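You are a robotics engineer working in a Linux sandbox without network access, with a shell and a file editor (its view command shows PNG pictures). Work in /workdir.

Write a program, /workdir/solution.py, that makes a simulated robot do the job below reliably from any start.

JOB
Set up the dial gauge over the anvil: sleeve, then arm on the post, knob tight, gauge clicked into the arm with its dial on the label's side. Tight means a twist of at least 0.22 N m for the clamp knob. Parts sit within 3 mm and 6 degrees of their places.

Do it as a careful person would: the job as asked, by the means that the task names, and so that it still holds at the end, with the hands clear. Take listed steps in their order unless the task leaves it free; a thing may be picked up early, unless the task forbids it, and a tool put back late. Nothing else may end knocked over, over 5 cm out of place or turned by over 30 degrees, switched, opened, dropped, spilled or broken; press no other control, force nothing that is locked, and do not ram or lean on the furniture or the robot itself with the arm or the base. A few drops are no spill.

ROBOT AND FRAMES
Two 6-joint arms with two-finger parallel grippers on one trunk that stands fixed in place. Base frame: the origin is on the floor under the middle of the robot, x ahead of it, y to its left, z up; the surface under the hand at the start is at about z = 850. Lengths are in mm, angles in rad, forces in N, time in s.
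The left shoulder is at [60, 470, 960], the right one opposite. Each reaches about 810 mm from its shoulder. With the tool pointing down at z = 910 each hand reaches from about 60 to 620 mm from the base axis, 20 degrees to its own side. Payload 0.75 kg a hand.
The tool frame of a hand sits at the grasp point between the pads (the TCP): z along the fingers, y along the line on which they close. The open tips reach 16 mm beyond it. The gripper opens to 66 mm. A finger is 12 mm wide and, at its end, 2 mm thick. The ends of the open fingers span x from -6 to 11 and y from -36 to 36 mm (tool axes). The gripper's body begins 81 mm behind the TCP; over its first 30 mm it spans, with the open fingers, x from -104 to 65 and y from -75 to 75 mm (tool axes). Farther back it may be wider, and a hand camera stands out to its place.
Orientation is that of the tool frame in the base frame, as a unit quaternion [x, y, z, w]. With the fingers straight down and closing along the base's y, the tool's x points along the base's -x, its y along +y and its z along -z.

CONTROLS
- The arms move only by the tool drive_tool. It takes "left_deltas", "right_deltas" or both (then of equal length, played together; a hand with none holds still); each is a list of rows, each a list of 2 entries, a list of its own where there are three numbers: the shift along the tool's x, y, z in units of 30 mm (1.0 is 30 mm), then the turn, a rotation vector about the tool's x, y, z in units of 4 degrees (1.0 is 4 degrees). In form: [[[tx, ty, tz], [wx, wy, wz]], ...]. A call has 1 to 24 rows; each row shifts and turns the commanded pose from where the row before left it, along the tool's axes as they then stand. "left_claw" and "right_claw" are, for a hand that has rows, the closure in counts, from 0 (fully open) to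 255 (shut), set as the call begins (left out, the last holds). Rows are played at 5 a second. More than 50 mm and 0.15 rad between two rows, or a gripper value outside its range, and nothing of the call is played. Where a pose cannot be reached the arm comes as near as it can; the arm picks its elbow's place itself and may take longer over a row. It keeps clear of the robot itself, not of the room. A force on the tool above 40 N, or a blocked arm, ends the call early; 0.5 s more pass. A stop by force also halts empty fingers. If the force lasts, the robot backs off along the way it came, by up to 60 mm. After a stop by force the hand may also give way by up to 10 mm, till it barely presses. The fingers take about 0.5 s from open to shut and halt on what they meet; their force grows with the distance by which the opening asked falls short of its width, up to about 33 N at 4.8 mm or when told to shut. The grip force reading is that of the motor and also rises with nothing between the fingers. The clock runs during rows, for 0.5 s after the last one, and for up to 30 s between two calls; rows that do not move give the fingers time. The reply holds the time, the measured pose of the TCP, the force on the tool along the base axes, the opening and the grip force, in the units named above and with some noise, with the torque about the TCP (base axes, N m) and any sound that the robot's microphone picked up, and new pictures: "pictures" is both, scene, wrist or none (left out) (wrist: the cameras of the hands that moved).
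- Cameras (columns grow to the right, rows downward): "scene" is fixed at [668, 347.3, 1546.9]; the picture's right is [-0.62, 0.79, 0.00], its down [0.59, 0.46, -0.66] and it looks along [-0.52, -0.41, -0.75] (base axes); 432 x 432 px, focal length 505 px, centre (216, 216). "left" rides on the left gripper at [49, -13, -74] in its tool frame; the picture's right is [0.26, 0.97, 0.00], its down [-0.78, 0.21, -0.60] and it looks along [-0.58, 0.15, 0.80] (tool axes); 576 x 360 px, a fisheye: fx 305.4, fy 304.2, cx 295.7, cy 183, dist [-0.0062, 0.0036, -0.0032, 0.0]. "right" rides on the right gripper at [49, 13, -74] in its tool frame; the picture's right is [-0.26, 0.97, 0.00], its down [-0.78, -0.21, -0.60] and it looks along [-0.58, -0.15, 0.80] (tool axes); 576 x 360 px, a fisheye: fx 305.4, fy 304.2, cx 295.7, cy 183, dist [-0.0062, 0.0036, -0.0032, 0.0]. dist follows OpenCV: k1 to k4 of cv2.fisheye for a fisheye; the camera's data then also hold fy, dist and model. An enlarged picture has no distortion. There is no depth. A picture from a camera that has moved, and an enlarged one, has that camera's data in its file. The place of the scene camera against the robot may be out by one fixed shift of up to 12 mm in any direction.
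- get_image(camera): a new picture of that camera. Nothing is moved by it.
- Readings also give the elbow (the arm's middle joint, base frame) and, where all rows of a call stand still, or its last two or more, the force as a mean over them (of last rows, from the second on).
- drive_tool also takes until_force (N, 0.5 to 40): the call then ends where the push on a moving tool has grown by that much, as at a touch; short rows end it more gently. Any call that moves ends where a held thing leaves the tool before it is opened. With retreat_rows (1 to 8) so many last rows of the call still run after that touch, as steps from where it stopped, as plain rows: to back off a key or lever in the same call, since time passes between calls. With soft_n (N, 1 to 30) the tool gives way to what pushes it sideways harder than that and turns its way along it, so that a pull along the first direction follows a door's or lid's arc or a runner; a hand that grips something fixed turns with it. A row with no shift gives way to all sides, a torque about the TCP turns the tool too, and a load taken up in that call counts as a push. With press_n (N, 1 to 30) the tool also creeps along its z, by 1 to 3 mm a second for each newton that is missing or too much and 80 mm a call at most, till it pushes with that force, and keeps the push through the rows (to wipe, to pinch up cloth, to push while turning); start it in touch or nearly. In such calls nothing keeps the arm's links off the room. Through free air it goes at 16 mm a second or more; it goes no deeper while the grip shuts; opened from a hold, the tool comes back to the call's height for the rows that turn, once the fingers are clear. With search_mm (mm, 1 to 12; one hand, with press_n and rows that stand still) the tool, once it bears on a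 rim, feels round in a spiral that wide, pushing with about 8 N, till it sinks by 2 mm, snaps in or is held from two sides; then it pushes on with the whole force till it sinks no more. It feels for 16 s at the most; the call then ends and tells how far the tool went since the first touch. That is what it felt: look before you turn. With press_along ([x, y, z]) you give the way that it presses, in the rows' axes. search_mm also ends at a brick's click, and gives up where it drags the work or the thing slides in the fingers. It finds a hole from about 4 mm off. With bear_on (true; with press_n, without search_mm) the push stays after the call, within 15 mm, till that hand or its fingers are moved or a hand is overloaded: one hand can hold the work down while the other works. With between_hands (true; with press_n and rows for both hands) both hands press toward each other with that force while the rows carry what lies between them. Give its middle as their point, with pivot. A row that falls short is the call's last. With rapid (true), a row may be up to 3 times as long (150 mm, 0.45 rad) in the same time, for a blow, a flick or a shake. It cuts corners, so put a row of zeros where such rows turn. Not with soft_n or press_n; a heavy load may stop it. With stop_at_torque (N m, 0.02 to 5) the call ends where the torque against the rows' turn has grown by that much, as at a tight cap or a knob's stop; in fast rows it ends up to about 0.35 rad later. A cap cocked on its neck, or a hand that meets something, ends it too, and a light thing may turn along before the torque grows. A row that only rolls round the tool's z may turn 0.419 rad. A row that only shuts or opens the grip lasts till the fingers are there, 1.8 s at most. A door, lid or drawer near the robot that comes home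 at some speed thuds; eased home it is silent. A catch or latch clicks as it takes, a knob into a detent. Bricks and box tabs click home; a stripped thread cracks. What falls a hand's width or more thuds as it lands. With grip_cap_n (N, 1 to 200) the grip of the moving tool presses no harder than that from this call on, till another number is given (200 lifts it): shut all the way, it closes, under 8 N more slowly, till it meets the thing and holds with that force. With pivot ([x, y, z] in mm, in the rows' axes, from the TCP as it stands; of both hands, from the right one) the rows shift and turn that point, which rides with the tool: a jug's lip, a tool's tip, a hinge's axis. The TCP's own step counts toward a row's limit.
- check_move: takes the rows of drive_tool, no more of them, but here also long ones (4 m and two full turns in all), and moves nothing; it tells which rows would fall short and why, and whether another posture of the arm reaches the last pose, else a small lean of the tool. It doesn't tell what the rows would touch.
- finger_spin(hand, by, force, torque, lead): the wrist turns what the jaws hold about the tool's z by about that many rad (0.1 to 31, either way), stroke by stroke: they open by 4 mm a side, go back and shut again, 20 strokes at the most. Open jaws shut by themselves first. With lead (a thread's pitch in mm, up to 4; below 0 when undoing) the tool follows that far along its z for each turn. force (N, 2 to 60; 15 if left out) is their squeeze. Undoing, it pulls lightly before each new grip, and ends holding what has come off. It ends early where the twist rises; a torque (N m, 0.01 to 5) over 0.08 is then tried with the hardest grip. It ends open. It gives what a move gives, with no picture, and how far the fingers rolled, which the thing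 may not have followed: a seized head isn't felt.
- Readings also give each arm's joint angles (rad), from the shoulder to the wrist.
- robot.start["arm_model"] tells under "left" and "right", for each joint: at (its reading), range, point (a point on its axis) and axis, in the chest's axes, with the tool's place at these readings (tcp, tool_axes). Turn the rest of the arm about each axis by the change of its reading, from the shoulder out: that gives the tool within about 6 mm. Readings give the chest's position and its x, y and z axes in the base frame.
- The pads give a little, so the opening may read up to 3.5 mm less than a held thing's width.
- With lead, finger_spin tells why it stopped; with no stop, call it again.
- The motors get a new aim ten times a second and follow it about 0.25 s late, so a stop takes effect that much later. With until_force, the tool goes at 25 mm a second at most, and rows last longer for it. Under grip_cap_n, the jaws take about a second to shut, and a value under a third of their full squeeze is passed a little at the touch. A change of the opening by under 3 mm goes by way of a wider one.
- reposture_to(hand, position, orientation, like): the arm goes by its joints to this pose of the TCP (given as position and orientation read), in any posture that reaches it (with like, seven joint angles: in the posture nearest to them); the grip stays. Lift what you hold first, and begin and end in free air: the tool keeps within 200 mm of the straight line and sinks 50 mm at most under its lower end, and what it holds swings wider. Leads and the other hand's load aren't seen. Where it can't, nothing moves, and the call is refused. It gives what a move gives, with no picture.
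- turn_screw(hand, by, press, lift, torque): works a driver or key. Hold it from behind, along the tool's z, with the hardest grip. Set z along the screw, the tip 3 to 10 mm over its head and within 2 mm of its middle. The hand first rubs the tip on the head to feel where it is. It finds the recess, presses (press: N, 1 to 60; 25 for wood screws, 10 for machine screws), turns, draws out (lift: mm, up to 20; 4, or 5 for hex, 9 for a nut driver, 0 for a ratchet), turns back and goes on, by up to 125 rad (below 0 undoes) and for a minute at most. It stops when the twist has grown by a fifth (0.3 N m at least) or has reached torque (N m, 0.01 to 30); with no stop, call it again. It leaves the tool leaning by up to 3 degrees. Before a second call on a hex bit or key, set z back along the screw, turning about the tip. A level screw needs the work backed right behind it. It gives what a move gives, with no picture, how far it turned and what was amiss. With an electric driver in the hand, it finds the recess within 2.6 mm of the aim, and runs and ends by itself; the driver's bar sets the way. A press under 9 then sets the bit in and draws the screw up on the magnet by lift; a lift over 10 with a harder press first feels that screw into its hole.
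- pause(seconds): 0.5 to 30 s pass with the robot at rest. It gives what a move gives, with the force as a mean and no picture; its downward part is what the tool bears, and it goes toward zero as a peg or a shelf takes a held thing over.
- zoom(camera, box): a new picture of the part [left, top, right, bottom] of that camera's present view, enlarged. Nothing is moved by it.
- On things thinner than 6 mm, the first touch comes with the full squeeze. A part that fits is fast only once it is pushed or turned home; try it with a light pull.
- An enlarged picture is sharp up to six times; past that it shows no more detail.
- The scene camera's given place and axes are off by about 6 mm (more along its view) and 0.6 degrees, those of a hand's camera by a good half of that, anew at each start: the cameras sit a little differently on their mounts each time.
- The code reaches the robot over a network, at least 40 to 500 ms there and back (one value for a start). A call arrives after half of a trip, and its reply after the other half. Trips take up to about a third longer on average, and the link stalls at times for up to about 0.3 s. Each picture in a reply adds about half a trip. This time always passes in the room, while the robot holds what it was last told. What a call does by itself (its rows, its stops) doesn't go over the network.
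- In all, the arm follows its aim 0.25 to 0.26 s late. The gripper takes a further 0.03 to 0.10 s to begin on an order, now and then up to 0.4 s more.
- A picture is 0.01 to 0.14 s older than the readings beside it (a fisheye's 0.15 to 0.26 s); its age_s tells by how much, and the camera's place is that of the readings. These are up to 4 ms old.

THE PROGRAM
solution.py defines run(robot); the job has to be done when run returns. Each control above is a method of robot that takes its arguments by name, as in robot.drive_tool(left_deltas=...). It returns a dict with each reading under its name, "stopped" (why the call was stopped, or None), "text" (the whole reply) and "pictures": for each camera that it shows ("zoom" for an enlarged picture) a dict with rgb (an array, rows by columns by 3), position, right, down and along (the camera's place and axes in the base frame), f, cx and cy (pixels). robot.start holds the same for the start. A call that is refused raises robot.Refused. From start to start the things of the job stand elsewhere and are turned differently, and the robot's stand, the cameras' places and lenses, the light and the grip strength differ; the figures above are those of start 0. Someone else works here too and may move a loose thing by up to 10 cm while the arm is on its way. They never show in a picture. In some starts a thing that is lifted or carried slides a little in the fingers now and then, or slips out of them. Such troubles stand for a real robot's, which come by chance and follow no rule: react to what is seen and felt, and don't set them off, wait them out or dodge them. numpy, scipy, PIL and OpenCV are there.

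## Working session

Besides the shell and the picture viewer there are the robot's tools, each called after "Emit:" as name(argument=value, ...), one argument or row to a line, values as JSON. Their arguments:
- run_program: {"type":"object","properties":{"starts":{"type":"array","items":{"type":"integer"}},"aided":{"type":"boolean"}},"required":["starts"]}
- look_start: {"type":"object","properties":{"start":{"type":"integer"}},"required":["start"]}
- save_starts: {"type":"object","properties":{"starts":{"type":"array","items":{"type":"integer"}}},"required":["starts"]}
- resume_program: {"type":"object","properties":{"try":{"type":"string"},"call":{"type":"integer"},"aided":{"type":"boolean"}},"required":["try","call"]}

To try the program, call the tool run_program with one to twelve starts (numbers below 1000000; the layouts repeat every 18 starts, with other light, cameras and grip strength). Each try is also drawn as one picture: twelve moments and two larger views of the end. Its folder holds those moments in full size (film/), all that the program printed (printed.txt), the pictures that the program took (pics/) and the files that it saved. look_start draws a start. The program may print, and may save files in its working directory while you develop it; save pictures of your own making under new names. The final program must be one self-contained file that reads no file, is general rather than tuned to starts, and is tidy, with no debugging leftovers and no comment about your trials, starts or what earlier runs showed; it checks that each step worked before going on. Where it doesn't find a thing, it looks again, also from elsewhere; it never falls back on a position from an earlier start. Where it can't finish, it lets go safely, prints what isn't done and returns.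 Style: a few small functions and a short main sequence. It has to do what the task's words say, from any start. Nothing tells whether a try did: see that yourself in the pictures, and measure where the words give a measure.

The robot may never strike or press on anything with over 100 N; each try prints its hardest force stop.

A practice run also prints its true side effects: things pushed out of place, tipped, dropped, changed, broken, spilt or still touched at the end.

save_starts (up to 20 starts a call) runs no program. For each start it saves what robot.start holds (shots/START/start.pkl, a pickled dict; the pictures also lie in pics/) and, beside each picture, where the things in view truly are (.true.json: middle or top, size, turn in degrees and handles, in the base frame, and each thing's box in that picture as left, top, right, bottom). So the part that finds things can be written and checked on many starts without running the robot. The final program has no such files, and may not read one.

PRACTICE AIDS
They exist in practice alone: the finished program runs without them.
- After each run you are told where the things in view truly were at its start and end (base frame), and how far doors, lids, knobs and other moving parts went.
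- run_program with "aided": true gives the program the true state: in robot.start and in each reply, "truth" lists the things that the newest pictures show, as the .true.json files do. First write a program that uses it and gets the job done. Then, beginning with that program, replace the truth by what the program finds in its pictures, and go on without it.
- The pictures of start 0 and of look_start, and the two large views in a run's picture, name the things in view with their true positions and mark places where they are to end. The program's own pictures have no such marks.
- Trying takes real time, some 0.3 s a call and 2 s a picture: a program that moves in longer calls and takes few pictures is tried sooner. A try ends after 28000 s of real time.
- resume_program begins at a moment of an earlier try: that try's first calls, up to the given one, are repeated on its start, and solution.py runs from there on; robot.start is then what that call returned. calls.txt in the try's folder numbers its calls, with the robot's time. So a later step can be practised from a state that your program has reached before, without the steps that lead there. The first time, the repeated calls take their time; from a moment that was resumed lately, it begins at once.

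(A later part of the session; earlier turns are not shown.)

```bash
cd /workdir && cat src/f_look.py src/f_m_find.py
```

```text
# ---------------------------------------------------------------- looking

FAINT, FITS, FOUND = 0.33, 0.4, 0.52
NEAR = (1.5, 1.5, 0.3, 0.3), None
CELL = 1.6
GRID = np.stack(np.meshgrid(np.arange(160, 640, CELL), np.arange(-400, 440, CELL), [BENCH], indexing="ij"), -1)[:, :, 0]


def covered(view, things):
    """The pixels of a view that some things cover, with a little to spare."""
    mask = np.zeros(view.rgb.shape[:2], np.uint8)
    for shape, pose in things:
        for solid in shape.solids:
            points = apply(pose, solid.points)
            if (points[:, 2] > 5).sum() > 2:
                cv2.fillConvexPoly(mask, cv2.convexHull(view.project(points[points[:, 2] > 5]).astype(np.int32)), 1)
    return cv2.dilate(mask, np.ones((9, 9))) > 0


def onto_grid(view, image, hidden, height=0):
    """An image of a view, laid out on the bench's grid for what lies at the given height; nan where it isn't seen."""
    pixels = view.project(apply(inv(view.pose), GRID + height * Z)).astype(np.float32)
    image = cv2.GaussianBlur(image, (0, 0), 1.2)
    image[hidden] = np.nan
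    return cv2.remap(image, pixels, None, cv2.INTER_LINEAR, borderValue=(np.nan,) * 4)


class Cell:
    """The two hands and what is known of the bench."""

    def __init__(self, robot):
        self.hands = [Hand(robot, side) for side in ("left", "right")]
        self.stand = Thing("stand", STAND, [Lie(np.eye(4), (39, 0), 360)])
        self.rest = Thing("rest", REST, [Lie(np.eye(4), (52,), 90)])
        self.sleeve, self.arm, self.knob, self.gauge = make_sleeve(), make_arm(), make_knob(), make_gauge()
        self.things = [self.stand, self.rest, self.sleeve, self.arm, self.knob, self.gauge]
        self.mounted, self.turns_left = {}, TURNS
        self.palest = self.latest = np.full(GRID.shape[:2], np.nan, np.float32)

    def mount(self, part, place):
        """Count a part as a piece of the stand, or with no place as a thing of its own. Only the arm is a guide to the eye."""
        self.mounted.pop(part, None)
        if place is not None:
            self.mounted[part], part.pose = place, None
        added = [s.moved(at, t is self.arm) for t, at in self.mounted.items() for s in t.shape.solids]
        self.stand.reshape(Shape(*STAND.solids, *added))

    def free_hands(self):
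        return [hand for hand in self.hands if not hand.held]

    def others(self, thing):
        return [t for t in self.things if t is not thing and t.pose is not None]

    def neighbours(self, thing):
        own = cKDTree(apply(thing.pose, thing.cloud))
        return [t for t in self.others(thing) if own.query(apply(t.pose, t.cloud))[0].min() < 30]

    def obstacles(self, thing):
        return np.vstack([apply(t.pose, t.cloud) for t in self.others(thing)] + [[(400, 0, BENCH)]])

    def level(self):
        """A height at which a hand passes over all that stands on the bench."""
        standing = [t for t in self.others(None) if all(hand.held is not t for hand in self.hands)]
        return max([apply(t.pose, t.cloud)[:, 2].max() for t in standing] + [BENCH + 120]) + 22

    def hiders(self, hand, view, thing):
        """What else a view may show, with its poses in the camera's frame."""
        return [(t.shape, inv(view.pose) @ t.pose) for t in self.others(thing)] + [hand.fingers()]

    def chart(self, hand, view):
        """Note how pale the bench is where a view shows it: clutter, and what lies beyond its edge, is darker."""
        pale = onto_grid(view, view.rgb.min(2).astype(np.float32), covered(view, self.hiders(hand, view, None)))
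        if hand.white is None:
            hand.white = np.nanpercentile(pale[np.linalg.norm(GRID - self.stand.pose[:3, 3], axis=2) < 150], 70)
        self.palest = np.fmax(self.palest, pale / hand.white)
        self.latest = np.where(np.isnan(pale), self.latest, pale / hand.white)

    def clutter(self):
        return GRID[::2, ::2][self.latest[::2, ::2] < 0.28] + 16 * Z

    def room(self):
        """For each place, how far the bare bench reaches round it. Small patches that a thing has hidden count as bare."""
        bare = (self.palest > 0.62).astype(np.uint8)
        enclosed = cv2.morphologyEx(bare, cv2.MORPH_CLOSE, cv2.getStructuringElement(cv2.MORPH_ELLIPSE, (45, 45)))
        return cv2.distanceTransform(np.where(np.isnan(self.palest), enclosed, bare), cv2.DIST_L2, 3) * CELL

    def sight(self, hand, view, thing, prior, angle):
        """How well a view shows a thing that is about where it was thought to be, and at what pose."""
        view.pose = hand.pose @ hand.mount
        guess, hiders = inv(view.pose) @ thing.pose, self.hiders(hand, view, thing)
        if len(Edges(view, thing.shape, guess, hiders).points) < 50:
            return 0.0, thing.pose
        if angle:
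            pose, score = locate(view, thing.shape, guess, prior, hiders, angle)
        else:
            pose, score = fit(view, thing.shape, guess, prior, hiders)
        return score, view.pose @ pose

    def look(self, hand):
        """A new picture, with the held thing's place in the hand brought up to date: it may have slid or swung."""
        view, thing, sights = hand.picture(), hand.held, []
        if thing is None:
            return view
        for swing in (0, 12, -12, 24, -24, 36, -36):
            thing.pose = hand.pose @ shift(3, 0, 8) @ turn(Y, np.radians(swing)) @ shift(-3, 0, -8) @ hand.grip
            sights.append(self.sight(hand, view, thing, doubt(thing.pose, 3, 3, 4, 3), 0.1))
            if sights[-1][0] > FOUND:
                break
        score, pose = sights[-1] if sights[-1][0] > FOUND else sights[0]
        if score < FAINT:
            thing.pose = hand.pose @ hand.grip
            raise Trouble(f"the {thing.name} is not seen in the {hand.side} hand")
        thing.pose, hand.grip = pose, inv(hand.pose) @ pose
        return view

    def bearings(self, hand, view, thing, spread=(5, 5, 2, 2), angle=0.1):
        """Correct the hand's pose by a thing whose pose is known. True if the view shows it."""
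        score, found = self.sight(hand, view, thing, doubt(thing.pose, *spread, hand.pose[:3, 3]), angle)
        if score > FITS:
            hand.learn(thing.pose @ inv(found) @ hand.pose, hand.read)
            view.pose = hand.pose @ hand.mount
        return score > FITS

    def track(self, hand, view, thing, spread=(8, 3, 1.5, 5), angle=0.12):
        """Correct the pose of a thing. True if the view shows it."""
        score, found = self.sight(hand, view, thing, doubt(thing.pose, *spread), angle)
        if score > FITS:
            thing.put(found)
        return score > FITS


# ---------------------------------------------------------------- finding

SPOTS = [(420, 0), (310, 130), (310, -130), (460, 170), (460, -170), (350, 280), (290, 0), (500, 0)]


def likely_poses(view, hidden, shape, lie):
    """The few poses at which the outline of a shape, lying one way, best matches a view."""
    far, span, found = 4000.0, np.array(GRID.shape[1::-1]) // 2, []
    plan = View({"rgb": np.zeros(GRID.shape), "position": GRID[0, 0] + (lie.heights[0] + far) * Z,
                 "right": Y, "down": X, "along": -Z, "f": far / CELL, "cx": 0.5, "cy": 0.5})
    slopes = Slopes(*(onto_grid(view, view.tone, hidden, height) for height in lie.heights))
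    middle = apply(lie.pose, shape.points).mean(0) * (1, 1, 0)
    for yaw in np.radians(np.arange(0, lie.period, 10)):
        pose = shift(*GRID[span[1], span[0]]) @ turn(Z, yaw) @ shift(*-middle) @ lie.pose
        edges = Edges(plan, shape, inv(plan.pose) @ pose, most=120)
        votes = slopes.vote(*edges.placed(inv(plan.pose) @ pose)[1:], edges.step, span)
        for _ in range(6):
            v, u = np.unravel_index(votes.argmax(), votes.shape)
            found.append((votes[v, u], shift((v - span[1]) * CELL, (u - span[0]) * CELL) @ pose))
            votes[max(v - 12, 0):v + 13, max(u - 12, 0):u + 13] = 0
    kept = []
    for _, pose in sorted(found, key=lambda f: -f[0]):
        if len(kept) < 6 and all(np.linalg.norm(step_of(inv(pose) @ other) * (1, 1, 1, 14, 14, 14)) > 20 for other in kept):
            kept.append(pose)
    return kept


def best_of(sights):
    return max(sights, key=lambda sight: sight[0])


def search(view, shape, poses, hiders, tilt):
    """Of the fits from some poses, the best: its score, scaled down by how much of the thing is hidden, and its pose."""
    sights = []
    for pose in poses:
        found, score = locate(view, shape, inv(view.pose) @ pose, doubt(pose, 10, 2 * tilt, tilt, 10), hiders, 0.04)
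        shown = (len(Edges(view, shape, found, hiders).points) / max(len(Edges(view, shape, found).points), 1)
                 * view.holds(view.project(apply(found, shape.points))).mean())
        sights.append((score * np.sqrt(shown), view.pose @ found))
    return best_of(sights)


def with_spindle(view, pose, hiders):
    """The pose of a gauge's case, turned about the dial to where a view shows the spindle; None if that is not plain."""
    turns, evidence = np.radians(np.arange(0, 360, 2.5)), []
    for angle in turns:
        turned = inv(view.pose) @ pose @ turn(X, angle)
        edges = Edges(view, SPINDLE, turned, hiders + [(CASE, turned)])
        evidence.append((edges.agreement(turned, 3) - 0.15) * len(edges.points))
    best = np.argmax(evidence)
    rival = np.array(evidence)[np.abs(wrap(turns - turns[best])) > 0.3].max()
    return pose @ turn(X, turns[best]) if evidence[best] > max(14, 1.4 * rival) else None


def with_ring(view, pose, hiders):
    """The pose of the arm, turned over if need be so that its top is the face with the ring; None if that is not plain."""
    seen = inv(view.pose) @ pose
    from_top = inv(seen)[2, 3] > 0
    ring, plain = (apply(seen @ shift(x, 0, 17.6 * from_top), np.c_[circle(7), np.zeros(36)]) for x in (POST - ANVIL, 50))
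    shown = view.holds(view.project(ring)) & (first_hits(hiders, ring / ring[:, 2:])[0] > ring[:, 2])
    if shown.mean() < 0.5 or abs(unit(ring[0]) @ seen[:3, 2]) < 0.25:
        return None
    ring, plain = (view.sample(view.project(points)[None, shown], 0.9)[..., 1].mean() for points in (ring, plain))
    return pose if (ring - plain > 0.4) == from_top else pose @ shift(z=17.6) @ turn(X, np.pi)


def propped(view, shape, pose, hiders):
    """As search, for a thing that may lean on another: from a pose tilted to each side in turn."""
    starts = [frame(at=pose[:3, 3]) @ spin @ turn(X, 0.26) @ inv(spin) @ frame(pose[:3, :3]) for spin in spins(6)]
    fits = [fit(view, shape, inv(view.pose) @ start, doubt(start, 10, 8, 5, 10), hiders, (14, 8, 4)) for start in starts]
    return search(view, shape, [view.pose @ max(fits, key=lambda f: f[1])[0]], hiders, 5)


def scan_holders(cell, view, hiders):
    """As search, for the gauge upright in its rest or in the arm."""
    holders = [] if cell.rest.pose is None else [cell.rest.pose @ IN_REST]
    holders += [cell.stand.pose @ cell.gauge.seat] if cell.arm in cell.mounted else []
    sights = [(0.0, np.eye(4))]
    for holder in holders:
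        standing = [inv(view.pose) @ holder @ spin for spin in spins(48)]
        standing.sort(key=lambda p: -Edges(view, CASE, p, hiders).agreement(p, 6))
        sights.append(search(view, CASE, [view.pose @ p for p in standing[:4]], hiders, 1))
    return best_of(sights)


def scan_for_gauge(cell, view, hiders):
    """As search, for the gauge anywhere. On the bench it is told by its case, not seen edge-on, and then by its spindle."""
    hidden, upright = covered(view, hiders), scan_holders(cell, view, hiders)
    cases = [search(view, CASE, [pose], hiders, 4) for lie in cell.gauge.lies for pose in likely_poses(view, hidden, CASE, lie)]
    cases += [propped(view, CASE, pose, hiders) for score, pose in cases if 0.25 < score < 0.6]
    cases = [(score, pose) for score, pose in cases
             if abs(pose[2, 0]) > 0.88 and abs(pose[:3, 0] @ unit((pose - view.pose)[:3, 3])) > 0.45]
    for score, pose in sorted(cases, key=lambda case: -case[0])[:4]:
        turned = with_spindle(view, pose, hiders) if score > max(FOUND, upright[0]) else None
        whole = (0.0, pose) if turned is None else search(view, GAUGE, [turned], hiders, 3)
        if whole[0] > FOUND:
            return whole
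    return best_of([upright] + [(min(score, FOUND - 0.01 / score), pose) for score, pose in cases if score])


def scan_for_solid(cell, view, hiders, thing):
    """As search, for a thing anywhere on the bench or on its seat. One that was upset may lie in any way."""
    hidden, outline = covered(view, hiders), Shape(*thing.shape.solids[:3])
    poses = [pose for lie in thing.lies if thing.upset or not lie.tipped for pose in likely_poses(view, hidden, outline, lie)]
    poses += [] if thing.seat is None else [cell.stand.pose @ thing.seat @ spin for spin in thing.twins[:3]]
    score, pose = search(view, thing.shape, poses, hiders, 5 if thing is cell.stand else 3 if thing.upset else 1.5)
    if thing is cell.stand:
        return search(view, thing.shape, [pose @ spin for spin in spins(4)], hiders, 5)
    turned = with_ring(view, pose, hiders) if thing is cell.arm else pose
    return (min(score, FOUND), pose) if turned is None else (score, turned)


def scan(cell, hand, view, thing):
    """The pose at which a view shows a thing that may be anywhere, or None. A near miss is kept as a hint."""
    hiders = cell.hiders(hand, view, thing)
    score, pose = scan_for_gauge(cell, view, hiders) if thing is cell.gauge else scan_for_solid(cell, view, hiders, thing)
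    if score > FOUND - 0.06:
        thing.hint = pose[:2, 3]
    return pose if score > FOUND else None


def take_in(cell, hand, view):
    """Look in a view for every thing whose place is not known."""
    for thing in cell.things:
        if thing.pose is None and thing not in cell.mounted:
            found = scan(cell, hand, view, thing)
            if found is not None:
                thing.put(found)
    cell.chart(hand, view)


def lookouts(cell, thing, hands):
    """Hands and poses to look from: at a thing's hint and all over the bench by turns, each time from a new side."""
    tried = []
    for spot in SPOTS * 2:
        for point in ([spot] if thing.hint is None else [thing.hint, spot]):
            for yaw, hand in product((45, 100, -10, 150, -60), sorted(hands, key=lambda h: -h.sign * point[1])):
                pose = shift(*point, BENCH) @ turn(Z, -hand.sign * np.radians(yaw)) @ shift(-115, 0, 215) @ turn(Y, 3.0)
                new = all(np.linalg.norm(step_of(inv(pose) @ old) * (1, 1, 1, 90, 90, 90)) > 60 for old in tried)
                if new and pose[0, 3] > 150 and joint_margin(hand.joints(pose)) > 0.1:
                    tried.append(pose)
                    yield hand, pose
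                    break


def find(cell, thing, looks=32):
    """Look from one place after another till the place of a thing is known."""
    for hand, pose in islice(lookouts(cell, thing, cell.free_hands()), looks):
        if thing.pose is not None:
            return
        go(cell, hand, pose, OPEN)
        view = cell.look(hand)
        cell.bearings(hand, view, cell.stand)
        take_in(cell, hand, view)


def sight_stand(cell, hand):
    """A view of the stand, the tool's reading with it, and the camera's pose in the stand's frame."""
    for count, (_, pose) in enumerate(lookouts(cell, cell.stand, [hand])):
        go(cell, hand, pose, OPEN)
        view = hand.picture()
        hand.calibrate(view)
        found = scan(cell, hand, view, cell.stand) if hand.calibrated > 0.6 or count > 3 else None
        if found is not None:
            return view, hand.read, inv(found) @ view.pose
    raise Impasse(f"the {hand.side} camera did not find the stand")


def find_stand(cell):
    """Find the stand with each free hand and put it where they agree best. All else is measured from it."""
    hands = cell.free_hands()
    views, readings, cameras = zip(*(sight_stand(cell, hand) for hand in hands))
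    thought, seen = (np.array([complex(*apply(pose, x * X)[:2]) for pose in poses for x in (-40, 40)])
                     for poses in ([view.pose for view in views], cameras))
    yaw = np.angle(np.vdot(seen - seen.mean(), thought - thought.mean()))
    middle = thought.mean() - np.exp(1j * yaw) * seen.mean()
    cell.stand.pose = shift(middle.real, middle.imag, BENCH) @ turn(Z, yaw)
    for hand, view, reading, camera in zip(hands, views, readings, cameras):
        view.pose = cell.stand.pose @ camera
        hand.learn(view.pose @ inv(hand.mount), reading)
        take_in(cell, hand, view)


def survey(cell):
    """Look for every thing whose place is not known. One that stays hidden may show up once others are out of the way."""
    if cell.stand.pose is None:
        find_stand(cell)
    for thing in cell.things:
        if thing not in cell.mounted:
            find(cell, thing, 10)
            thing.upset = thing.upset or thing.pose is None
```

```bash
cd /workdir && cat src/g_plan.py src/h_steps.py
```

```text
# ---------------------------------------------------------------- choosing a hand, a grasp and a way

HOVER = 55.0
# A hand and a grasp, the thing's pose in the tool's frame, what it is put into (None for the bench), and its pose on that.
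Move = namedtuple("Move", "merit thing hand grasp grip base place")
NO_MOVE = Move(-np.inf, *[None] * 6)


def clearance(tool, opening, points):
    """The least distance from the hand at a pose to some points."""
    points = apply(inv(tool), points)
    points = points[(np.abs(points - (-20, 0, -60)) < (105, 95, 100)).all(1)]
    return min(lump.distance(points) for lump in gripper(opening))


def merit(hand, tool, opening, obstacles, rise):
    """How well a hand can come down to a pose from so far above it; -inf if it can't."""
    if any((lump.corners @ tool[2, :3]).min() + tool[2, 3] < BENCH + (10 if k > 1 else 0.5) for k, lump in enumerate(gripper(opening))):
        return -np.inf
    margin = min(joint_margin(hand.joints(shift(z=z) @ tool)) for z in (0, rise))
    if margin < 0.04:
        return -np.inf
    room = min(clearance(shift(z=z) @ tool, opening, obstacles) for z in (0, rise / 3, rise * 2 / 3, rise))
    return -np.inf if room < 0.5 else 12 * np.log(min(room, 12) / 12) + 40 * min(margin - 0.25, 0)


def outlook(hand, tool, points, hiders):
    """The share of some points that the camera of a hand at a pose sees past some shapes in the tool's frame."""
    points = apply(inv(tool @ hand.mount), points)
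    rays = points / np.maximum(points[:, 2:], 1)
    clear = first_hits([(shape, inv(hand.mount) @ at) for shape, at in hiders], rays)[0] > points[:, 2] - 4
    return np.mean(clear & (np.abs(rays[:, :2]) < 0.6).all(1))


def holds(thing, pose, ways, obstacles, rise=HOVER):
    """Those of some ways (hand, number of the grasp) that can hold a thing at a pose: the merit and the pose's best twin."""
    found, twins = {}, thing.twins if abs(pose[2, 2]) > 0.999 else thing.twins[:1]
    for hand, k in ways:
        grasp = thing.grasps[k]
        best = max(((merit(hand, pose @ twin @ grasp.tool, grasp.opening, obstacles, rise), pose @ twin)
                    for twin in twins), key=lambda m: m[0])
        if best[0] > -np.inf:
            found[hand, k] = best[0] + grasp.worth / 2, best[1]
    return found


def best_ways(table):
    """The best few ways for each hand."""
    ranked = sorted(table, key=lambda way: -table[way][0])
    return [way for side in ("left", "right") for way in [w for w in ranked if w[0].side == side][:24]]


def link(thing, start, here, there, base):
    """The best move from a pose to another with a way that holds the thing at both."""
    moves = [NO_MOVE]
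    for hand, k in (way for way in here if way in there):
        (a, picked), (b, placed) = here[hand, k], there[hand, k]
        twin = inv(picked) @ start
        place = (inv(base.pose) @ placed if base else placed) @ twin
        moves.append(Move(a + b, thing, hand, thing.grasps[k], inv(thing.grasps[k].tool) @ twin, base, place))
    return max(moves, key=lambda move: move.merit)


def stations(cell, thing, lyings):
    """Poses at which a thing can be left, each with what it is put into: the free bench before the arms, and the rest."""
    room, others = cell.room(), cKDTree(cell.obstacles(thing)[:, :2])
    for x, y, lying in product(range(260, 400, 25), range(-160, 161, 40), lyings):
        for spin in spins(1 if len(thing.twins) > 1 and abs(lying[2, 2]) > 0.999 else 12):
            spot = shift(x, y, BENCH) @ spin
            points = apply(spot, np.vstack([thing.cloud, apply(lying, thing.cloud)]))[:, :2]
            cells = np.rint((points - GRID[0, 0, :2]) / CELL).astype(int)
            if room[cells[:, 0], cells[:, 1]].min() > 10 and others.query(points)[0].min() > 22:
                yield spot @ lying, None
    if thing is cell.gauge and cell.rest.pose is not None:
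        yield from ((cell.rest.pose @ IN_REST @ spin, cell.rest) for spin in spins(24))


def in_sight(table, part, base):
    """The ways to put a part into another thing, marked down where they hide that or the plunger from the camera."""
    target, plunger = apply(base.pose, base.cloud[::8]), part.cloud[part.cloud[:, 2] < -40]
    for (hand, k), (score, pose) in table.items():
        grasp = part.grasps[k]
        hiders = [(part.shape, inv(grasp.tool)), (Shape(*gripper(grasp.width)[:4]), np.eye(4))]
        score += 60 * min(outlook(hand, shift(z=part.mouth + 4) @ pose @ grasp.tool, target, hiders) - 0.35, 0)
        if len(plunger):
            score += 50 * min(outlook(hand, grasp.tool, plunger, hiders) - 0.6, 0)
        table[hand, k] = score, pose
    return table


def seatings(cell, part):
    """The ways to put a part on its seat."""
    ways = [(hand, k) for hand in cell.hands for k, grasp in enumerate(part.grasps) if grasp.fits]
    return in_sight(holds(part, cell.stand.pose @ part.seat, ways, cell.obstacles(part), part.mouth + 20), part, cell.stand)


def tippings(cell, part, ways, obstacles):
    """The ways to tip a fallen part toward its feet, each at its best place."""
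    table = {}
    for pose, _ in stations(cell, part, part.lie(part.pose).tipped):
        for way, found in holds(part, pose, ways, obstacles).items():
            table[way] = best_of([table.get(way, found), found])
    return table


def plan(cell, part, clutter, direct=True):
    """The best move of a part toward its seat, or toward its feet: straight there, or first to where it can be taken anew."""
    obstacles, ways = np.vstack([cell.obstacles(part), clutter]), list(product(cell.hands, range(len(part.grasps))))
    here, lie = holds(part, part.pose, ways, obstacles), part.lie(part.pose)
    goal, there = (None, tippings(cell, part, ways, obstacles)) if lie.tipped else (cell.stand, seatings(cell, part))
    best = link(part, part.pose, here, there, goal) if direct else NO_MOVE
    if best.merit > (-50 if lie.tipped else -22) or not here:
        return best
    for pose, base in stations(cell, part, [other.pose for other in part.lies if other is lie or part is cell.gauge]):
        leaving = holds(part, pose, best_ways(here), obstacles)
        first = link(part, part.pose, here, in_sight(leaving, part, base) if base else leaving, base)
        if first.merit > best.merit + 12:
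            second = link(part, pose, holds(part, pose, best_ways(there), obstacles), there, goal)
            onward = max(second.merit, -200 - np.linalg.norm(pose[:2, 3] - (300, -60)) / 5) - (20 if base else 12)
            best = max(best, first._replace(merit=first.merit + onward), key=lambda move: move.merit)
    return best


def next_move(cell, part):
    """A move of the part, or if it is hemmed in, a move that takes a neighbour out of the way."""
    neighbours = [t for t in cell.neighbours(part) if t.grasps]
    for clutter in (cell.clutter(), np.empty((0, 3))):
        for thing in [part] + neighbours:
            move = plan(cell, thing, clutter, thing is part)
            if move.hand:
                return move
    part.lose()
    raise Trouble(f"neither hand can take the {part.name}")


def vantage(cell, hand, thing, tool):
    """A pose back from the given one, and turned like it, from which the hand's camera sees most of a thing."""
    lumps = np.vstack([lump.corners for lump in gripper(OPEN)] + ([apply(hand.grip, hand.held.cloud)] if hand.held else []))
    hiders = [(hand.fingers()[0], np.eye(4))] + ([(hand.held.shape, hand.grip)] if hand.held else [])
    points, low = apply(thing.pose, thing.cloud[::8]), cell.obstacles(hand.held)[:, 2].max() + 14

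    def worth(pose):
        if joint_margin(hand.joints(pose)) < 0.03 or apply(pose, lumps)[:, 2].min() < low:
            return -1.0
        return outlook(hand, pose, points, hiders) - np.linalg.norm((pose - tool)[:3, 3]) / 600
    steps = (-60, -30, 0, 30, 60)
    return max((shift(x, y, z) @ tool for x in steps for y in steps for z in (20, 50, 80, 110)), key=worth)


# ---------------------------------------------------------------- handling

def park(cell, hand):
    home = frame(at=(230, 380 * hand.sign, 1080)) @ turn(Y, np.pi)
    if np.linalg.norm(hand.pose[:3, 3] - home[:3, 3]) > 40:
        hand.travel(home, cell.level())


def go(cell, hand, goal, opening=None):
    """Take a hand to a pose, with the other one out of its way."""
    for other in cell.hands:
        if other is not hand:
            park(cell, other)
    hand.travel(goal, cell.level(), opening)


def miss(pose, goal):
    """How far a pose is to the side of a goal and above it, and by what angle it is turned from it."""
    return np.linalg.norm((pose - goal)[:2, 3]), (pose - goal)[2, 3], np.linalg.norm(step_of(inv(goal) @ pose)[3:])


def face(cell, hand, base, *accuracy):
    """Look, and correct the hand's pose by a thing that has to be in view."""
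    view = cell.look(hand)
    if not cell.bearings(hand, view, base, *accuracy):
        base.lose()
        raise Trouble(f"the {base.name} is not where it was")
    return view


def size_up(cell, move):
    """Look at the thing that is to be picked, and at what is near it. The result is the tool's pose for the grasp."""
    hand, thing = move.hand, move.thing
    view = cell.look(hand)
    cell.bearings(hand, view, cell.stand)
    if not (cell.track(hand, view, thing) and cell.bearings(hand, view, thing)):
        thing.lose()
        raise Trouble(f"the {thing.name} is not where it was")
    for other in cell.others(thing):
        if other is not cell.stand and np.linalg.norm((other.pose - thing.pose)[:2, 3]) < 130:
            cell.track(hand, view, other)
    tool = thing.pose @ inv(move.grip)
    if merit(hand, tool, move.grasp.opening, cell.obstacles(thing), HOVER) == -np.inf:
        raise Trouble(f"there is no room for that grasp of the {thing.name}")
    return tool


def pick(cell, move):
    hand, thing = move.hand, move.thing
    go(cell, hand, shift(z=HOVER) @ thing.pose @ inv(move.grip), move.grasp.opening)
    tool = size_up(cell, move)
    hand.settle(shift(z=26) @ tool, 1.5, 3)
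    face(cell, hand, thing, (3, 2, 1, 2))
    hand.settle(shift(z=26) @ tool, 1.2, 3)
    hand.glide(tool)
    hand.jaws(0)
    if not -5 < hand.width - move.grasp.width < 3:
        raise Trouble(f"the fingers missed the {thing.name}")
    hand.held, hand.grasp, hand.grip = thing, move.grasp, inv(hand.pose) @ thing.pose
    hand.glide(shift(z=HOVER) @ tool)
    cell.look(hand)


def release(hand, back=0.0):
    """Let go and rise, after drawing back along the fingers by so much."""
    hand.ease()
    hand.held, clear = None, hand.pose @ shift(z=-back)
    hand.jaws(hand.grasp.opening)
    if back:
        hand.line(clear, 4)
    hand.glide(shift(z=HOVER) @ clear)


def put_down(cell, hand, goal):
    """Set the held thing on the bench. One that is set down tipped has to be found anew once it has settled."""
    thing = hand.held
    go(cell, hand, shift(z=HOVER) @ goal @ inv(hand.grip))
    cell.bearings(hand, cell.look(hand), cell.stand)
    hand.glide(shift(z=6) @ goal @ inv(hand.grip))
    hand.press(3)
    release(hand, 0 if thing.put(goal) else 24)
    if not thing.put(goal):
        thing.lose()


def line_up(cell, hand, base, goal):
    """Bring the held thing to a pose over another, by sight."""
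    for _ in range(5):
        hand.settle(goal @ inv(hand.grip))
        face(cell, hand, base, *NEAR)
        aside, _, angle = miss(hand.held.pose, goal)
        if aside < 0.9 and angle < 0.025:
            return
    if aside > 2.5 or angle > 0.06:
        raise Trouble(f"the {hand.held.name} cannot be lined up")


def insert(cell, hand, base, goal):
    """Lower the held thing into its place on another. Where it bears on a rim, the hand feels for the way in."""
    thing = hand.held
    over, clicks = shift(z=thing.mouth + 20) @ goal, thing is cell.gauge and base is cell.stand
    go(cell, hand, vantage(cell, hand, base, over @ inv(hand.grip)))
    face(cell, hand, base)
    hand.settle(over @ inv(hand.grip), 2, 2)
    face(cell, hand, base, (3, 3, 1, 1))
    for _ in range(4):
        line_up(cell, hand, base, shift(z=thing.mouth + 5) @ goal)
        hand.clicked = False
        hand.press(4, thing.mouth + 5)
        for _ in range(2):
            if miss(thing.pose, goal)[1] > 2.8 and not hand.clicked:
                hand.press(8, search_mm=3)
        for force in (12, 18, 25):
            if clicks and not hand.clicked and miss(thing.pose, goal)[1] < 10:
                hand.press(force)
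        face(cell, hand, base, *NEAR)
        if hand.clicked if clicks else miss(thing.pose, goal)[1] < 2.8:
            return release(hand)
        hand.ease()
        hand.glide(over @ inv(hand.grip))
        face(cell, hand, base)
    raise Trouble(f"the {thing.name} does not go in")


def inspect(cell, hand, part):
    """See where a part stands now that it is free."""
    go(cell, hand, vantage(cell, hand, part, hand.pose))
    if not cell.track(hand, face(cell, hand, cell.stand), part, (2, 3, 3, 3)):
        part.lose()
        raise Trouble(f"the {part.name} is not seen on the stand")


def seated(cell, part):
    off = step_of(inv(cell.stand.pose @ part.seat) @ part.pose)
    upright, turned = part.pose[2, 2] > np.cos(0.12), len(part.twins) == 1 and abs(off[5]) > 0.1
    fast = part is not cell.gauge or any(hand.clicked for hand in cell.hands)
    return np.linalg.norm(off[:3]) < 4 and upright and fast and not turned


def deliver(cell, hand, base, place):
    if base is None:
        put_down(cell, hand, place)
    else:
        insert(cell, hand, base, base.pose @ place)


def set_aside(cell, hand):
    """Leave the held thing wherever the hand has most room for that."""
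    obstacles = np.vstack([cell.obstacles(hand.held), cell.clutter()])

    def worth(station):
        tool = station[0] @ inv(hand.grip)
        handy = merit(hand, shift(z=3) @ tool, hand.grasp.opening, obstacles, HOVER) - (20 if station[1] else 0)
        return handy - (60 if hand.held.lie(station[0]).tipped else 0), joint_margin(hand.joints(tool)) > 0.05, -tool[2, 2]

    goal, base = max(stations(cell, hand.held, [lie.pose for lie in hand.held.lies]), key=worth, default=(None, None))
    if goal is None:
        raise Impasse(f"there is no room to put down the {hand.held.name}")
    deliver(cell, hand, base, inv(base.pose) @ goal if base else goal)


def fit_part(cell, part):
    """Bring a part to its seat, in as many moves as that takes."""
    for _ in range(9):
        find(cell, part)
        if part.pose is None:
            raise Impasse(f"the {part.name} was not found")
        if seated(cell, part):
            return
        move = next_move(cell, part)
        leaners = [t for t in cell.neighbours(move.thing) if 0.09 < np.arccos(np.abs(t.pose[2, :3]).max().round(6))]
        pick(cell, move)
        deliver(cell, move.hand, move.base, move.place)
        for thing in leaners:
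            thing.lose()
        if move.base is cell.stand:
            inspect(cell, move.hand, part)
        survey(cell)
    raise Impasse(f"the {part.name} does not get to its seat")
```

```bash
cd /workdir && cat src/i_knob.py src/j_run.py; cat dev/devrun.py; cat dev/dry.py; cat dev/sol_full.py; cat tmp/ring.py
```

```text
# ---------------------------------------------------------------- screwing down the knob

STEP = np.radians(6)
AROUND_KNOB = 49


def longest_stroke(cell):
    """The hand, its grasp of the knob and the angles, a step apart, of the longest turn that can be made about the post."""
    obstacles, strokes, sector = cell.obstacles(None), [], np.radians(15)
    for hand, lean in product(cell.hands, LEANS):
        grasp = leaning(shift(z=20), lean, -4, along=0)
        merits = np.array([merit(hand, cell.stand.pose @ KNOB_SEAT @ turn(Z, -k * sector) @ grasp, AROUND_KNOB, obstacles, 40)
                           for k in range(24)] * 2)
        for first, count in product(range(24), range(6, 19)):
            worth = count + merits[first:first + count].mean() / 2 - abs(lean) / 6
            strokes.append((worth, hand, grasp, np.arange(first * sector, (first + count - 1) * sector, STEP)))
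    worth, *stroke = max(strokes, key=lambda s: s[0])
    if worth == -np.inf:
        raise Impasse("neither hand can turn the knob")
    return stroke


def come_to_knob(cell, hand, tool, angles):
    """Bring the open fingers round the knob. The result is what the wrist's friction reads on a turn above it."""
    go(cell, hand, vantage(cell, hand, cell.stand, tool(angles[0])), AROUND_KNOB)
    face(cell, hand, cell.stand)
    hand.line(tool(angles[0], 35))
    torques = []
    for angle in angles[2:12:2]:
        hand.line(tool(angle, 35))
        torques.append(hand.torque())
    hand.line(tool(angles[0], 35))
    face(cell, hand, cell.stand, (3, 3, 1, 1))
    hand.glide(tool(angles[0]))
    face(cell, hand, cell.stand, *NEAR)
    return torques


def wind(cell, hand, tool, angles, torques):
    """Turn the held knob, bearing down so that the stand holds still, and feel more often as the thread runs out.

    The result is the number of steps made, and whether the knob then binds.
    """
    done = 0
    for _ in angles:
        steps = angles[done:done + (5 if cell.turns_left > 0.4 else 1)]
        hand.follow([hand.joints(tool(angle, -6)) for angle in steps])
        done, cell.turns_left = done + len(steps), max(cell.turns_left - len(steps) * STEP / (2 * np.pi), 0)
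        torques.append(hand.torque())
        binds = torques[-1] > np.median(torques) + 0.15
        if binds or done == len(angles):
            return done, binds


def pull_tight(hand, tool, angle, idle):
    """Turn on in half steps. True if the knob then takes well over the torque that is asked for."""
    for k in range(1, 9):
        if hand.torque() < idle + 0.4:
            hand.line(tool(angle + k * STEP / 2, -8))
    return hand.torque() > idle + 0.33


def tighten(cell):
    """Screw the knob down stroke by stroke, till the wrist reads well over what its own friction gives."""
    hand, grasp, angles = longest_stroke(cell)

    def tool(angle, above=0.0):
        return cell.stand.pose @ KNOB_SEAT @ shift(z=THREAD * cell.turns_left / TURNS + above) @ turn(Z, -angle) @ grasp

    torques, tight = come_to_knob(cell, hand, tool, angles), False
    for _ in range(int((TURNS + 3) * 2 * np.pi / STEP / (len(angles) - 5))):
        hand.settle(tool(angles[0]), 1.0, 3)
        hand.jaws(0)
        if not 27 < hand.width < 36:
            raise Trouble("the fingers missed the knob")
        done, binds = wind(cell, hand, tool, angles[1:-4], torques)
        was_tight, tight = tight, binds and pull_tight(hand, tool, angles[done], np.median(torques))
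        hand.jaws(AROUND_KNOB)
        if tight and (was_tight or cell.turns_left < 0.4):
            cell.turns_left = 0
            hand.glide(tool(angles[done + 2], HOVER))
            return hand
        hand.follow([hand.joints(tool(angle)) for angle in angles[done + 2 * binds::-1]])
        if not cell.track(hand, cell.look(hand), cell.stand, (3, 0.3, 0.1, 1.5), 0.05):
            raise Trouble("the stand is not seen under the knob")
    raise Impasse("the knob does not come tight")


def check_clamp(cell, hand):
    """See that the knob is down, and how the clamped arm is turned within its play: the gauge's seat goes with that."""
    stand, arm, knob, sights = cell.stand, cell.arm, cell.knob, []
    go(cell, hand, vantage(cell, hand, stand, hand.pose), OPEN)
    cell.mount(arm, ARM_SEAT)
    view = face(cell, hand, stand)
    for part, seat in ((arm, ARM_SEAT), (knob, KNOB_SEAT)):
        cell.mount(part, None)
        part.pose = stand.pose @ seat
    cell.bearings(hand, view, stand, *NEAR)
    cell.track(hand, view, arm, (0.5, 0.5, 0.3, 3), 0)
    for height, spin in product((0, THREAD), spins(21)[:3]):
        knob.pose = stand.pose @ KNOB_SEAT @ shift(z=height) @ spin
        sights.append(cell.sight(hand, view, knob, doubt(knob.pose, 1, 1.5, 1, 10), 0))
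    score, pose = best_of(sights)
    place = ARM_SEAT @ turn(Z, yaw_of(inv(stand.pose @ ARM_SEAT) @ arm.pose))
    cell.mount(knob, KNOB_SEAT)
    cell.mount(arm, place)
    cell.gauge.seat = place @ IN_ARM
    height = miss(pose, stand.pose @ KNOB_SEAT)[1]
    if score > FOUND and height > THREAD / 2:
        cell.turns_left = TURNS * min(height / THREAD, 1)
        raise Trouble("the knob binds before it is down")


# ---------------------------------------------------------------- the job

def back_off(cell):
    """After a mishap: note what has slipped out of the hands, open those that are empty, and raise them."""
    for hand in cell.hands:
        hand.restart()
        if hand.held and hand.width < hand.grasp.width - 7:
            hand.held.lose()
            hand.held = None
        if not hand.held and hand.width < OPEN - 2:
            hand.jaws(hand.width + 12)
        if hand.pose[2, 3] < cell.level() + 20:
            hand.glide(shift(z=HOVER) @ hand.pose)


def persist(cell, step):
    """Do a step. After a mishap, find what was lost, set down what is held, and begin the step again."""
    for attempt in range(8):
        try:
            if attempt:
                back_off(cell)
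            survey(cell)
            for hand in cell.hands:
                if hand.held:
                    set_aside(cell, hand)
            return step(cell)
        except Impasse:
            raise
        except Trouble as trouble:
            print(f"Trying again: {trouble}.")
    raise Trouble("too many mishaps")


def withdraw(cell):
    """Leave the hands empty and clear of the work."""
    for hand in cell.hands:
        try:
            if hand.held:
                set_aside(cell, hand)
            park(cell, hand)
        except Trouble as trouble:
            print(f"The {hand.side} hand stays where it is: {trouble}.")


def fit_sleeve(cell):
    fit_part(cell, cell.sleeve)
    cell.mount(cell.sleeve, SLEEVE_SEAT)


def fit_arm(cell):
    fit_part(cell, cell.arm)
    cell.mount(cell.arm, ARM_SEAT @ DROOP)


def fit_knob(cell):
    fit_part(cell, cell.knob)
    cell.mount(cell.knob, cell.knob.seat)


def clamp(cell):
    check_clamp(cell, tighten(cell))


def fit_gauge(cell):
    fit_part(cell, cell.gauge)


def run(robot):
    cell = Cell(robot)
    todo = [("sleeve on the post", fit_sleeve), ("arm on the post", fit_arm), ("knob on its stud", fit_knob),
            ("knob tight", clamp), ("gauge clicked into the arm", fit_gauge)]
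    try:
        while todo:
            persist(cell, todo[0][1])
            print(f"Done: {todo.pop(0)[0]}.")
    except Trouble as trouble:
        print(f"Giving up, {trouble}. Not done: {', '.join(name for name, _ in todo)}.")
    withdraw(cell)
"""dev hooks: logging, overlays, checkpoints"""
import os,time,pickle,numpy as np,cv2,traceback
import main as M
from main import *
from rig0 import Log
import models0
np.set_printoptions(precision=1,suppress=True,linewidth=200,floatmode='fixed')
OUT=None; ROBOT=None; VERBOSE=[True]; TRUTH={}; CELL_=[None]
key={'gauge stand':'stand','gauge rest':'rest','height sleeve':'sleeve','gauge arm':'arm','clamp knob':'knob','dial gauge':'gauge'}
def say(*a):
    print(f'[{ROBOT.n}]',*a,file=OUT,flush=True)
def six(t): return step_of(t)*[1,1,1,57.3,57.3,57.3]
def extra(R):
    return ' | '.join(l for l in R['text'].split('\n') if not l.startswith(('left','right','t:','chest','truth','stopped')))[:300]
def overlay(view,shape,p,others,ok):
    e=Edges(view,shape,p,others,most=3000)
    if not hasattr(view,'ov'): view.ov=view.rgb[...,::-1].copy()
    if len(e.points):
        for q,sg in zip(e.placed(p)[1],e.signed): cv2.circle(view.ov,tuple((q*16).astype(int)),12,((0,255,0) if sg else (255,0,255)) if ok else (0,0,255),-1,cv2.LINE_AA,4)
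    cv2.imwrite(f'ov/{view.n:03d}.jpg',view.ov); return len(e.points)
def truth_of(name):
    t=TRUTH.get(name); return '' if t is None else f"true {t['centre']} yaw {t['yaw']} tilt {t['tilt']}"
def hook(robot,limit=2400):
    global OUT,ROBOT
    import signal
    def bark(*a): raise TimeoutError('dev watchdog')
    signal.signal(signal.SIGALRM,bark); signal.alarm(limit)
    OUT=open('out.txt','w'); ROBOT=Log(robot); os.makedirs('ov',exist_ok=True)
    last={}; fit0=M.fit; loc=M.locate
    def fit(view,shape,guess,spread,others=(),*a,**k):
        p,s=fit0(view,shape,guess,spread,others,*a,**k); last['r']=(p,s,others); return p,s
    def locate(view,shape,guess,spread,others,*a,**k):
        p,s=loc(view,shape,guess,spread,others,*a,**k); last['r']=(p,s,others); return p,s
    M.fit=fit; M.locate=locate
    sight=Cell.sight
    def sight2(self,hand,view,thing,*a):
        last.clear(); before=thing.pose; r=sight(self,hand,view,thing,*a)
        if last:
            p,s,others=last['r']; n=overlay(view,thing.shape,p,others,r[0]>FITS)
            w=view.pose@p; c=hand.pose[:3,3]; d=np.r_[apply(w@inv(before),c)-c,six(w@inv(before))[3:]]
            say('  see',hand.side[0],thing.name,f'{s:.2f}',n,d,'' if r[0]>FITS else 'REJECTED')
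        else: say('  see',hand.side[0],thing.name,'out of view')
        return r
    Cell.sight=sight2
    pic=Hand.picture
    def pic2(self):
        v=pic(self); v.n=ROBOT.n; cv2.imwrite(f'ov/{v.n:03d}.jpg',v.rgb[...,::-1]); return v
    Hand.picture=pic2
    drive=Hand.drive
    def drive2(self,rows,opening=None,**o):
        try: return drive(self,rows,opening,**o)
        finally:
            R=self.reply; s=self.side; r=R['stopped']; o.pop('press_along',0)
            for t in R.get('truth') or []:
                if t['name'] in key: TRUTH[key[t['name']]]=t
            say('   drive',s[0],len(rows),o or '',self.pose[:3,3],'err',self.read[:3,3]-forward(s,self.aim)[:3,3],'F',np.array(R[s+'_contact_force']),f'tq {self.torque():.2f} w',self.width,r or '',extra(R))
    Hand.drive=drive2
    scan0=M.scan; search0=M.search; sc={}
    def search(*a):
        r=search0(*a); sc['s']=r[0]; return r
    M.search=search
    def scan(cell,hand,view,thing):
        t0=time.time(); p=scan0(cell,hand,view,thing)
        say('  scan',hand.side[0],thing.name,f"{sc['s']:.2f}",'-' if p is None else f'{p[:3,3]} {six(p)[3:]}','hint',thing.hint,f'{time.time()-t0:.0f}s')
        if p is not None: overlay(view,thing.shape,inv(view.pose)@p,cell.hiders(hand,view,thing),True)
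        return p
    M.scan=scan
    def traced(name):
        f=getattr(M,name)
        def g(*a,**k):
            say(name.upper(),*[getattr(x,'name',getattr(x,'side','')) for x in a if isinstance(x,(Thing,Hand))])
            if name in('fit_part','tighten','check_clamp'): save(a[0],name+(getattr(a[1],'name','') if len(a)>1 else ''))
            try: r=f(*a,**k)
            except Trouble as t: say('TROUBLE',name,t); raise
            if name=='next_move':
                m=r; say(' ',m.thing.name,m.hand.side,f'{m.merit:.0f} open {m.grasp.opening} at',m.thing.pose[:3,3],'tool z',(m.thing.pose@inv(m.grip))[:3,2],'->',m.base.name if m.base else None,(gl:=m.base.pose@m.place if m.base else m.place)[:3,3],(gl@inv(m.grip))[:3,2],f'cpu {time.process_time():.0f}')
            if name=='longest_stroke': say(' ',r[0].side,'lean',np.degrees(np.arccos(-r[1][2,2])).round(),np.degrees(r[2][[0,-1]]))
            return r
        setattr(M,name,g)
    sg0=M.scan_for_gauge
    def sg(*a):
        r=sg0(*a); sc['s']=r[0]; return r
    M.scan_for_gauge=sg
    ss0=M.scan_for_solid
    def ss(*a):
        r=ss0(*a); sc['s']=r[0]; return r
    M.scan_for_solid=ss
    for n in 'find_stand next_move pick put_down insert line_up release inspect set_aside fit_part tighten longest_stroke pull_tight check_clamp back_off'.split(): traced(n)
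    seated0=M.seated
    def seated(cell,part):
        r=seated0(cell,part); o=six(inv(cell.stand.pose@part.seat)@part.pose)
        if np.linalg.norm(o[:3])<40: say('  seated',r,o,truth_of(part.name))
        return r
    M.seated=seated
    miss0=M.miss
    def miss(p,g):
        r=miss0(p,g); say(f'  miss {r[0]:.1f} up {r[1]:.1f} ang {np.degrees(r[2]):.1f}'); return r
    M.miss=miss
    return ROBOT
def all_truth(start):
    import json,glob
    d={}
    for f in glob.glob(f'/workdir/shots/{start%18}/pics/*.true.json'):
        j=json.load(open(f)); j=j if isinstance(j,list) else j.get('things',j.get('truth'))
        for t in j: d[t['name']]=t
    return list(d.values())
def save(cell,name):
    d={'n':ROBOT.n,'things':{t.name:{k:v for k,v in vars(t).items() if k in('pose','hint','seat')} for t in cell.things},'turns_left':cell.turns_left,'mounted':{t.name:p for t,p in cell.mounted.items()},'chart':(cell.palest,cell.latest),
       'hands':[{k:(v.name if k=='held' and v else v) for k,v in vars(h).items() if k not in('robot','reply')} for h in cell.hands]}
    if not os.path.exists(f'ck_{name}.pkl'): pickle.dump(d,open(f'ck_{name}.pkl','wb')); say('checkpoint',name)
def restore(robot,run,name):
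    import glob
    folder=glob.glob(f'/workdir/runs/{run}*')[0]; d=pickle.load(open(f'{folder}/ck_{name}.pkl','rb'))
    class R: start=pickle.load(open(f'/workdir/shots/0/start.pkl','rb'))
    cell=Cell(R); by={t.name:t for t in cell.things}
    if ROBOT: ROBOT.n=d['n']
    cell.palest,cell.latest=d['chart']; cell.turns_left=d['turns_left']
    for n,v in d['things'].items(): vars(by[n]).update(v)
    for n,p in d['mounted'].items(): cell.mount(by[n],p)
    for h,v in zip(cell.hands,d['hands']): vars(h).update(v); h.held=by.get(v['held']); h.robot=robot
    return cell
"""dry run: ideal kinematic robot, sight stubbed. python3 dev/dry.py 'starts' [failrate]"""
import sys,os,time,pickle,random,io,contextlib,traceback; sys.path.insert(0,'/workdir/dev')
import main as M
from main import *
import plan1,plan3,devrun
class Fake:
    class Refused(Exception): pass
    def __init__(s,n):
        s.start=pickle.load(open(f'/workdir/shots/{n}/start.pkl','rb')); s.n=0; s.t=0; s.w={'left':66.,'right':66.}; s.turned=0
        s.P={k:frame(Rotation.from_quat(s.start[k+'_orientation']).as_matrix(),s.start[k+'_position']) for k in s.w}
    def drive_tool(s,**k):
        s.n+=1; side='left' if 'left_deltas' in k else 'right'; rows=k[side+'_deltas']; h=next(x for x in CELL[0].hands if x.side==side); c=CELL[0]
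        assert 1<=len(rows)<=24; s.t+=len(rows)*.2+.7; stopped=None; heard=None; before=s.P[side]
        if side+'_claw' in k:
            o=66*(1-k[side+'_claw']/255); s.w[side]=o if o>1 else (LAST[0].grasp.width-1 if c.knob not in c.mounted or LAST[0].thing is c.gauge else 32)
        for t,w in rows:
            t=np.array(t)*30; w=np.radians(w)*4
            if np.linalg.norm(t)>50 or np.linalg.norm(w)>.15: print('BIG ROW',np.linalg.norm(t),np.linalg.norm(w),[f.name for f in traceback.extract_stack()[-7:-2]],file=sys.stderr)
            if 'until_force' in k: stopped='touch'; break
            s.P[side]=rigid(s.P[side]@motion(np.r_[t,w]))
        if 'press_n' in k and h.held:
            dz=h.held.pose[2,3]-GOAL[0][2,3]; s.P[side]=shift(z=-dz)@s.P[side]
            if h.held is c.gauge and k['press_n']>10: heard='snap'
        if c.knob in c.mounted and s.w[side]<40 and not h.held: s.turned-=np.degrees(step_of(s.P[side]@inv(before))[5])
        tq=.1+np.clip((s.turned-6.05*360)*.04,0,.6)*(s.w[side]<40)
        r={side+'_position':s.P[side][:3,3],side+'_orientation':Rotation.from_matrix(s.P[side][:3,:3]).as_quat(),side+'_width':s.w[side],side+'_wrist_torque':tq*Z,'stopped':stopped}
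        if heard: r['heard']=heard
        return r
CELL=[None]; LAST=[None]; GOAL=[None]; FAIL=float(sys.argv[2]) if len(sys.argv)>2 else 0
def one(n):
    random.seed(n+(int(sys.argv[3]) if len(sys.argv)>3 else 0)); R=Fake(n); true=plan1.make(n); plan3.chart(true,n)
    if n==14: true.gauge.pose=true.gauge.pose@shift(z=-43)@turn(Y,np.pi)
    last={t.name:t.pose for t in true.things}
    init=Cell.__init__; saved={k:getattr(M,k) for k in('pick','deliver','scan')}; lose=Thing.lose
    def init2(s,robot): init(s,robot); CELL[0]=s; s.palest,s.latest=true.palest,true.latest
    def pick(cell,m): LAST[0]=m; return saved['pick'](cell,m)
    def deliver(cell,hand,base,place): GOAL[0]=base.pose@place if base else place; return saved['deliver'](cell,hand,base,place)
    def lose2(t):
        if t.pose is not None: last[t.name]=t.pose
        lose(t)
    class V:
        def __init__(s,h): s.pose=h.pose@h.mount
    Cell.__init__=init2; M.pick=pick; M.deliver=deliver; Thing.lose=lose2; M.scan=lambda cell,hand,view,thing: last[thing.name]
    Hand.picture=lambda h:V(h); Hand.calibrate=lambda h,v:setattr(h,"calibrated",1); Cell.chart=lambda *a:None
    def sight(c,hand,view,thing,*a):
        assert thing.pose is not None,thing.name
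        return (0. if random.random()<FAIL else .9),thing.pose
    Cell.sight=sight
    out=io.StringIO(); t0=time.time()
    try:
        with contextlib.redirect_stdout(out): M.run(R)
    except Exception: out.write(traceback.format_exc())
    finally:
        Cell.__init__=init; Thing.lose=lose
        for k,v in saved.items(): setattr(M,k,v)
    return f'{n}: {R.n} calls {R.t:.0f}s cpu {time.time()-t0:.0f} turned {R.turned/360:.2f} '+out.getvalue().replace('Done: ','').replace('\n',' ' if 'Traceback' not in out.getvalue() else '\n')
if __name__=='__main__':
    import multiprocessing as mp
    with mp.Pool(2) as p:
        for r in p.imap(one,eval(sys.argv[1])): print(r,flush=True)
import sys; sys.path.insert(0,'/workdir/dev')
import devrun, main
def run(robot):
    main.run(devrun.hook(robot))
import sys; sys.argv=['','fallen']; sys.path.insert(0,'/workdir/dev')
from det11 import *
ims=[]
for d in D:
    if d['run'][-2:] not in('t4','43') or d['width']<60: continue
    v=View(d['pic']); v.pose=d['pose']; h=cell.hands[0]; h.mount=d['mount']; h.width=66; hid=[h.fingers()]; T=d['T']['arm']
    rot=turn(Z,np.radians(T['yaw']))@turn(X,np.radians(-T['tilt'])); P=frame(at=T['centre'])@rot@shift(-33.5,0,-8.8)
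    s,P=search(v,Shape(*ARM.solids[:2]),[P],hid,4)
    if s<.5: continue
    seen=inv(v.pose)@P; top=inv(seen)[2,3]>0; o=[]
    for x in(72,50):
        p=apply(seen@shift(x,0,17.6*top),np.c_[circle(7),np.zeros(36)]); t=v.sample(v.project(p)[None],.9)[0]; o.append(f"{t[:,1].mean():.2f}/{np.median(t[:,1]):.2f} rel {np.median(t[:,1]/t[:,0]):.2f}")
    print(d['run'][-2:],d['i'],f'{s:.2f} top {top} cos {abs(unit(p[0])@seen[:3,2]):.2f}',o,with_ring(v,P,hid) is P)
```

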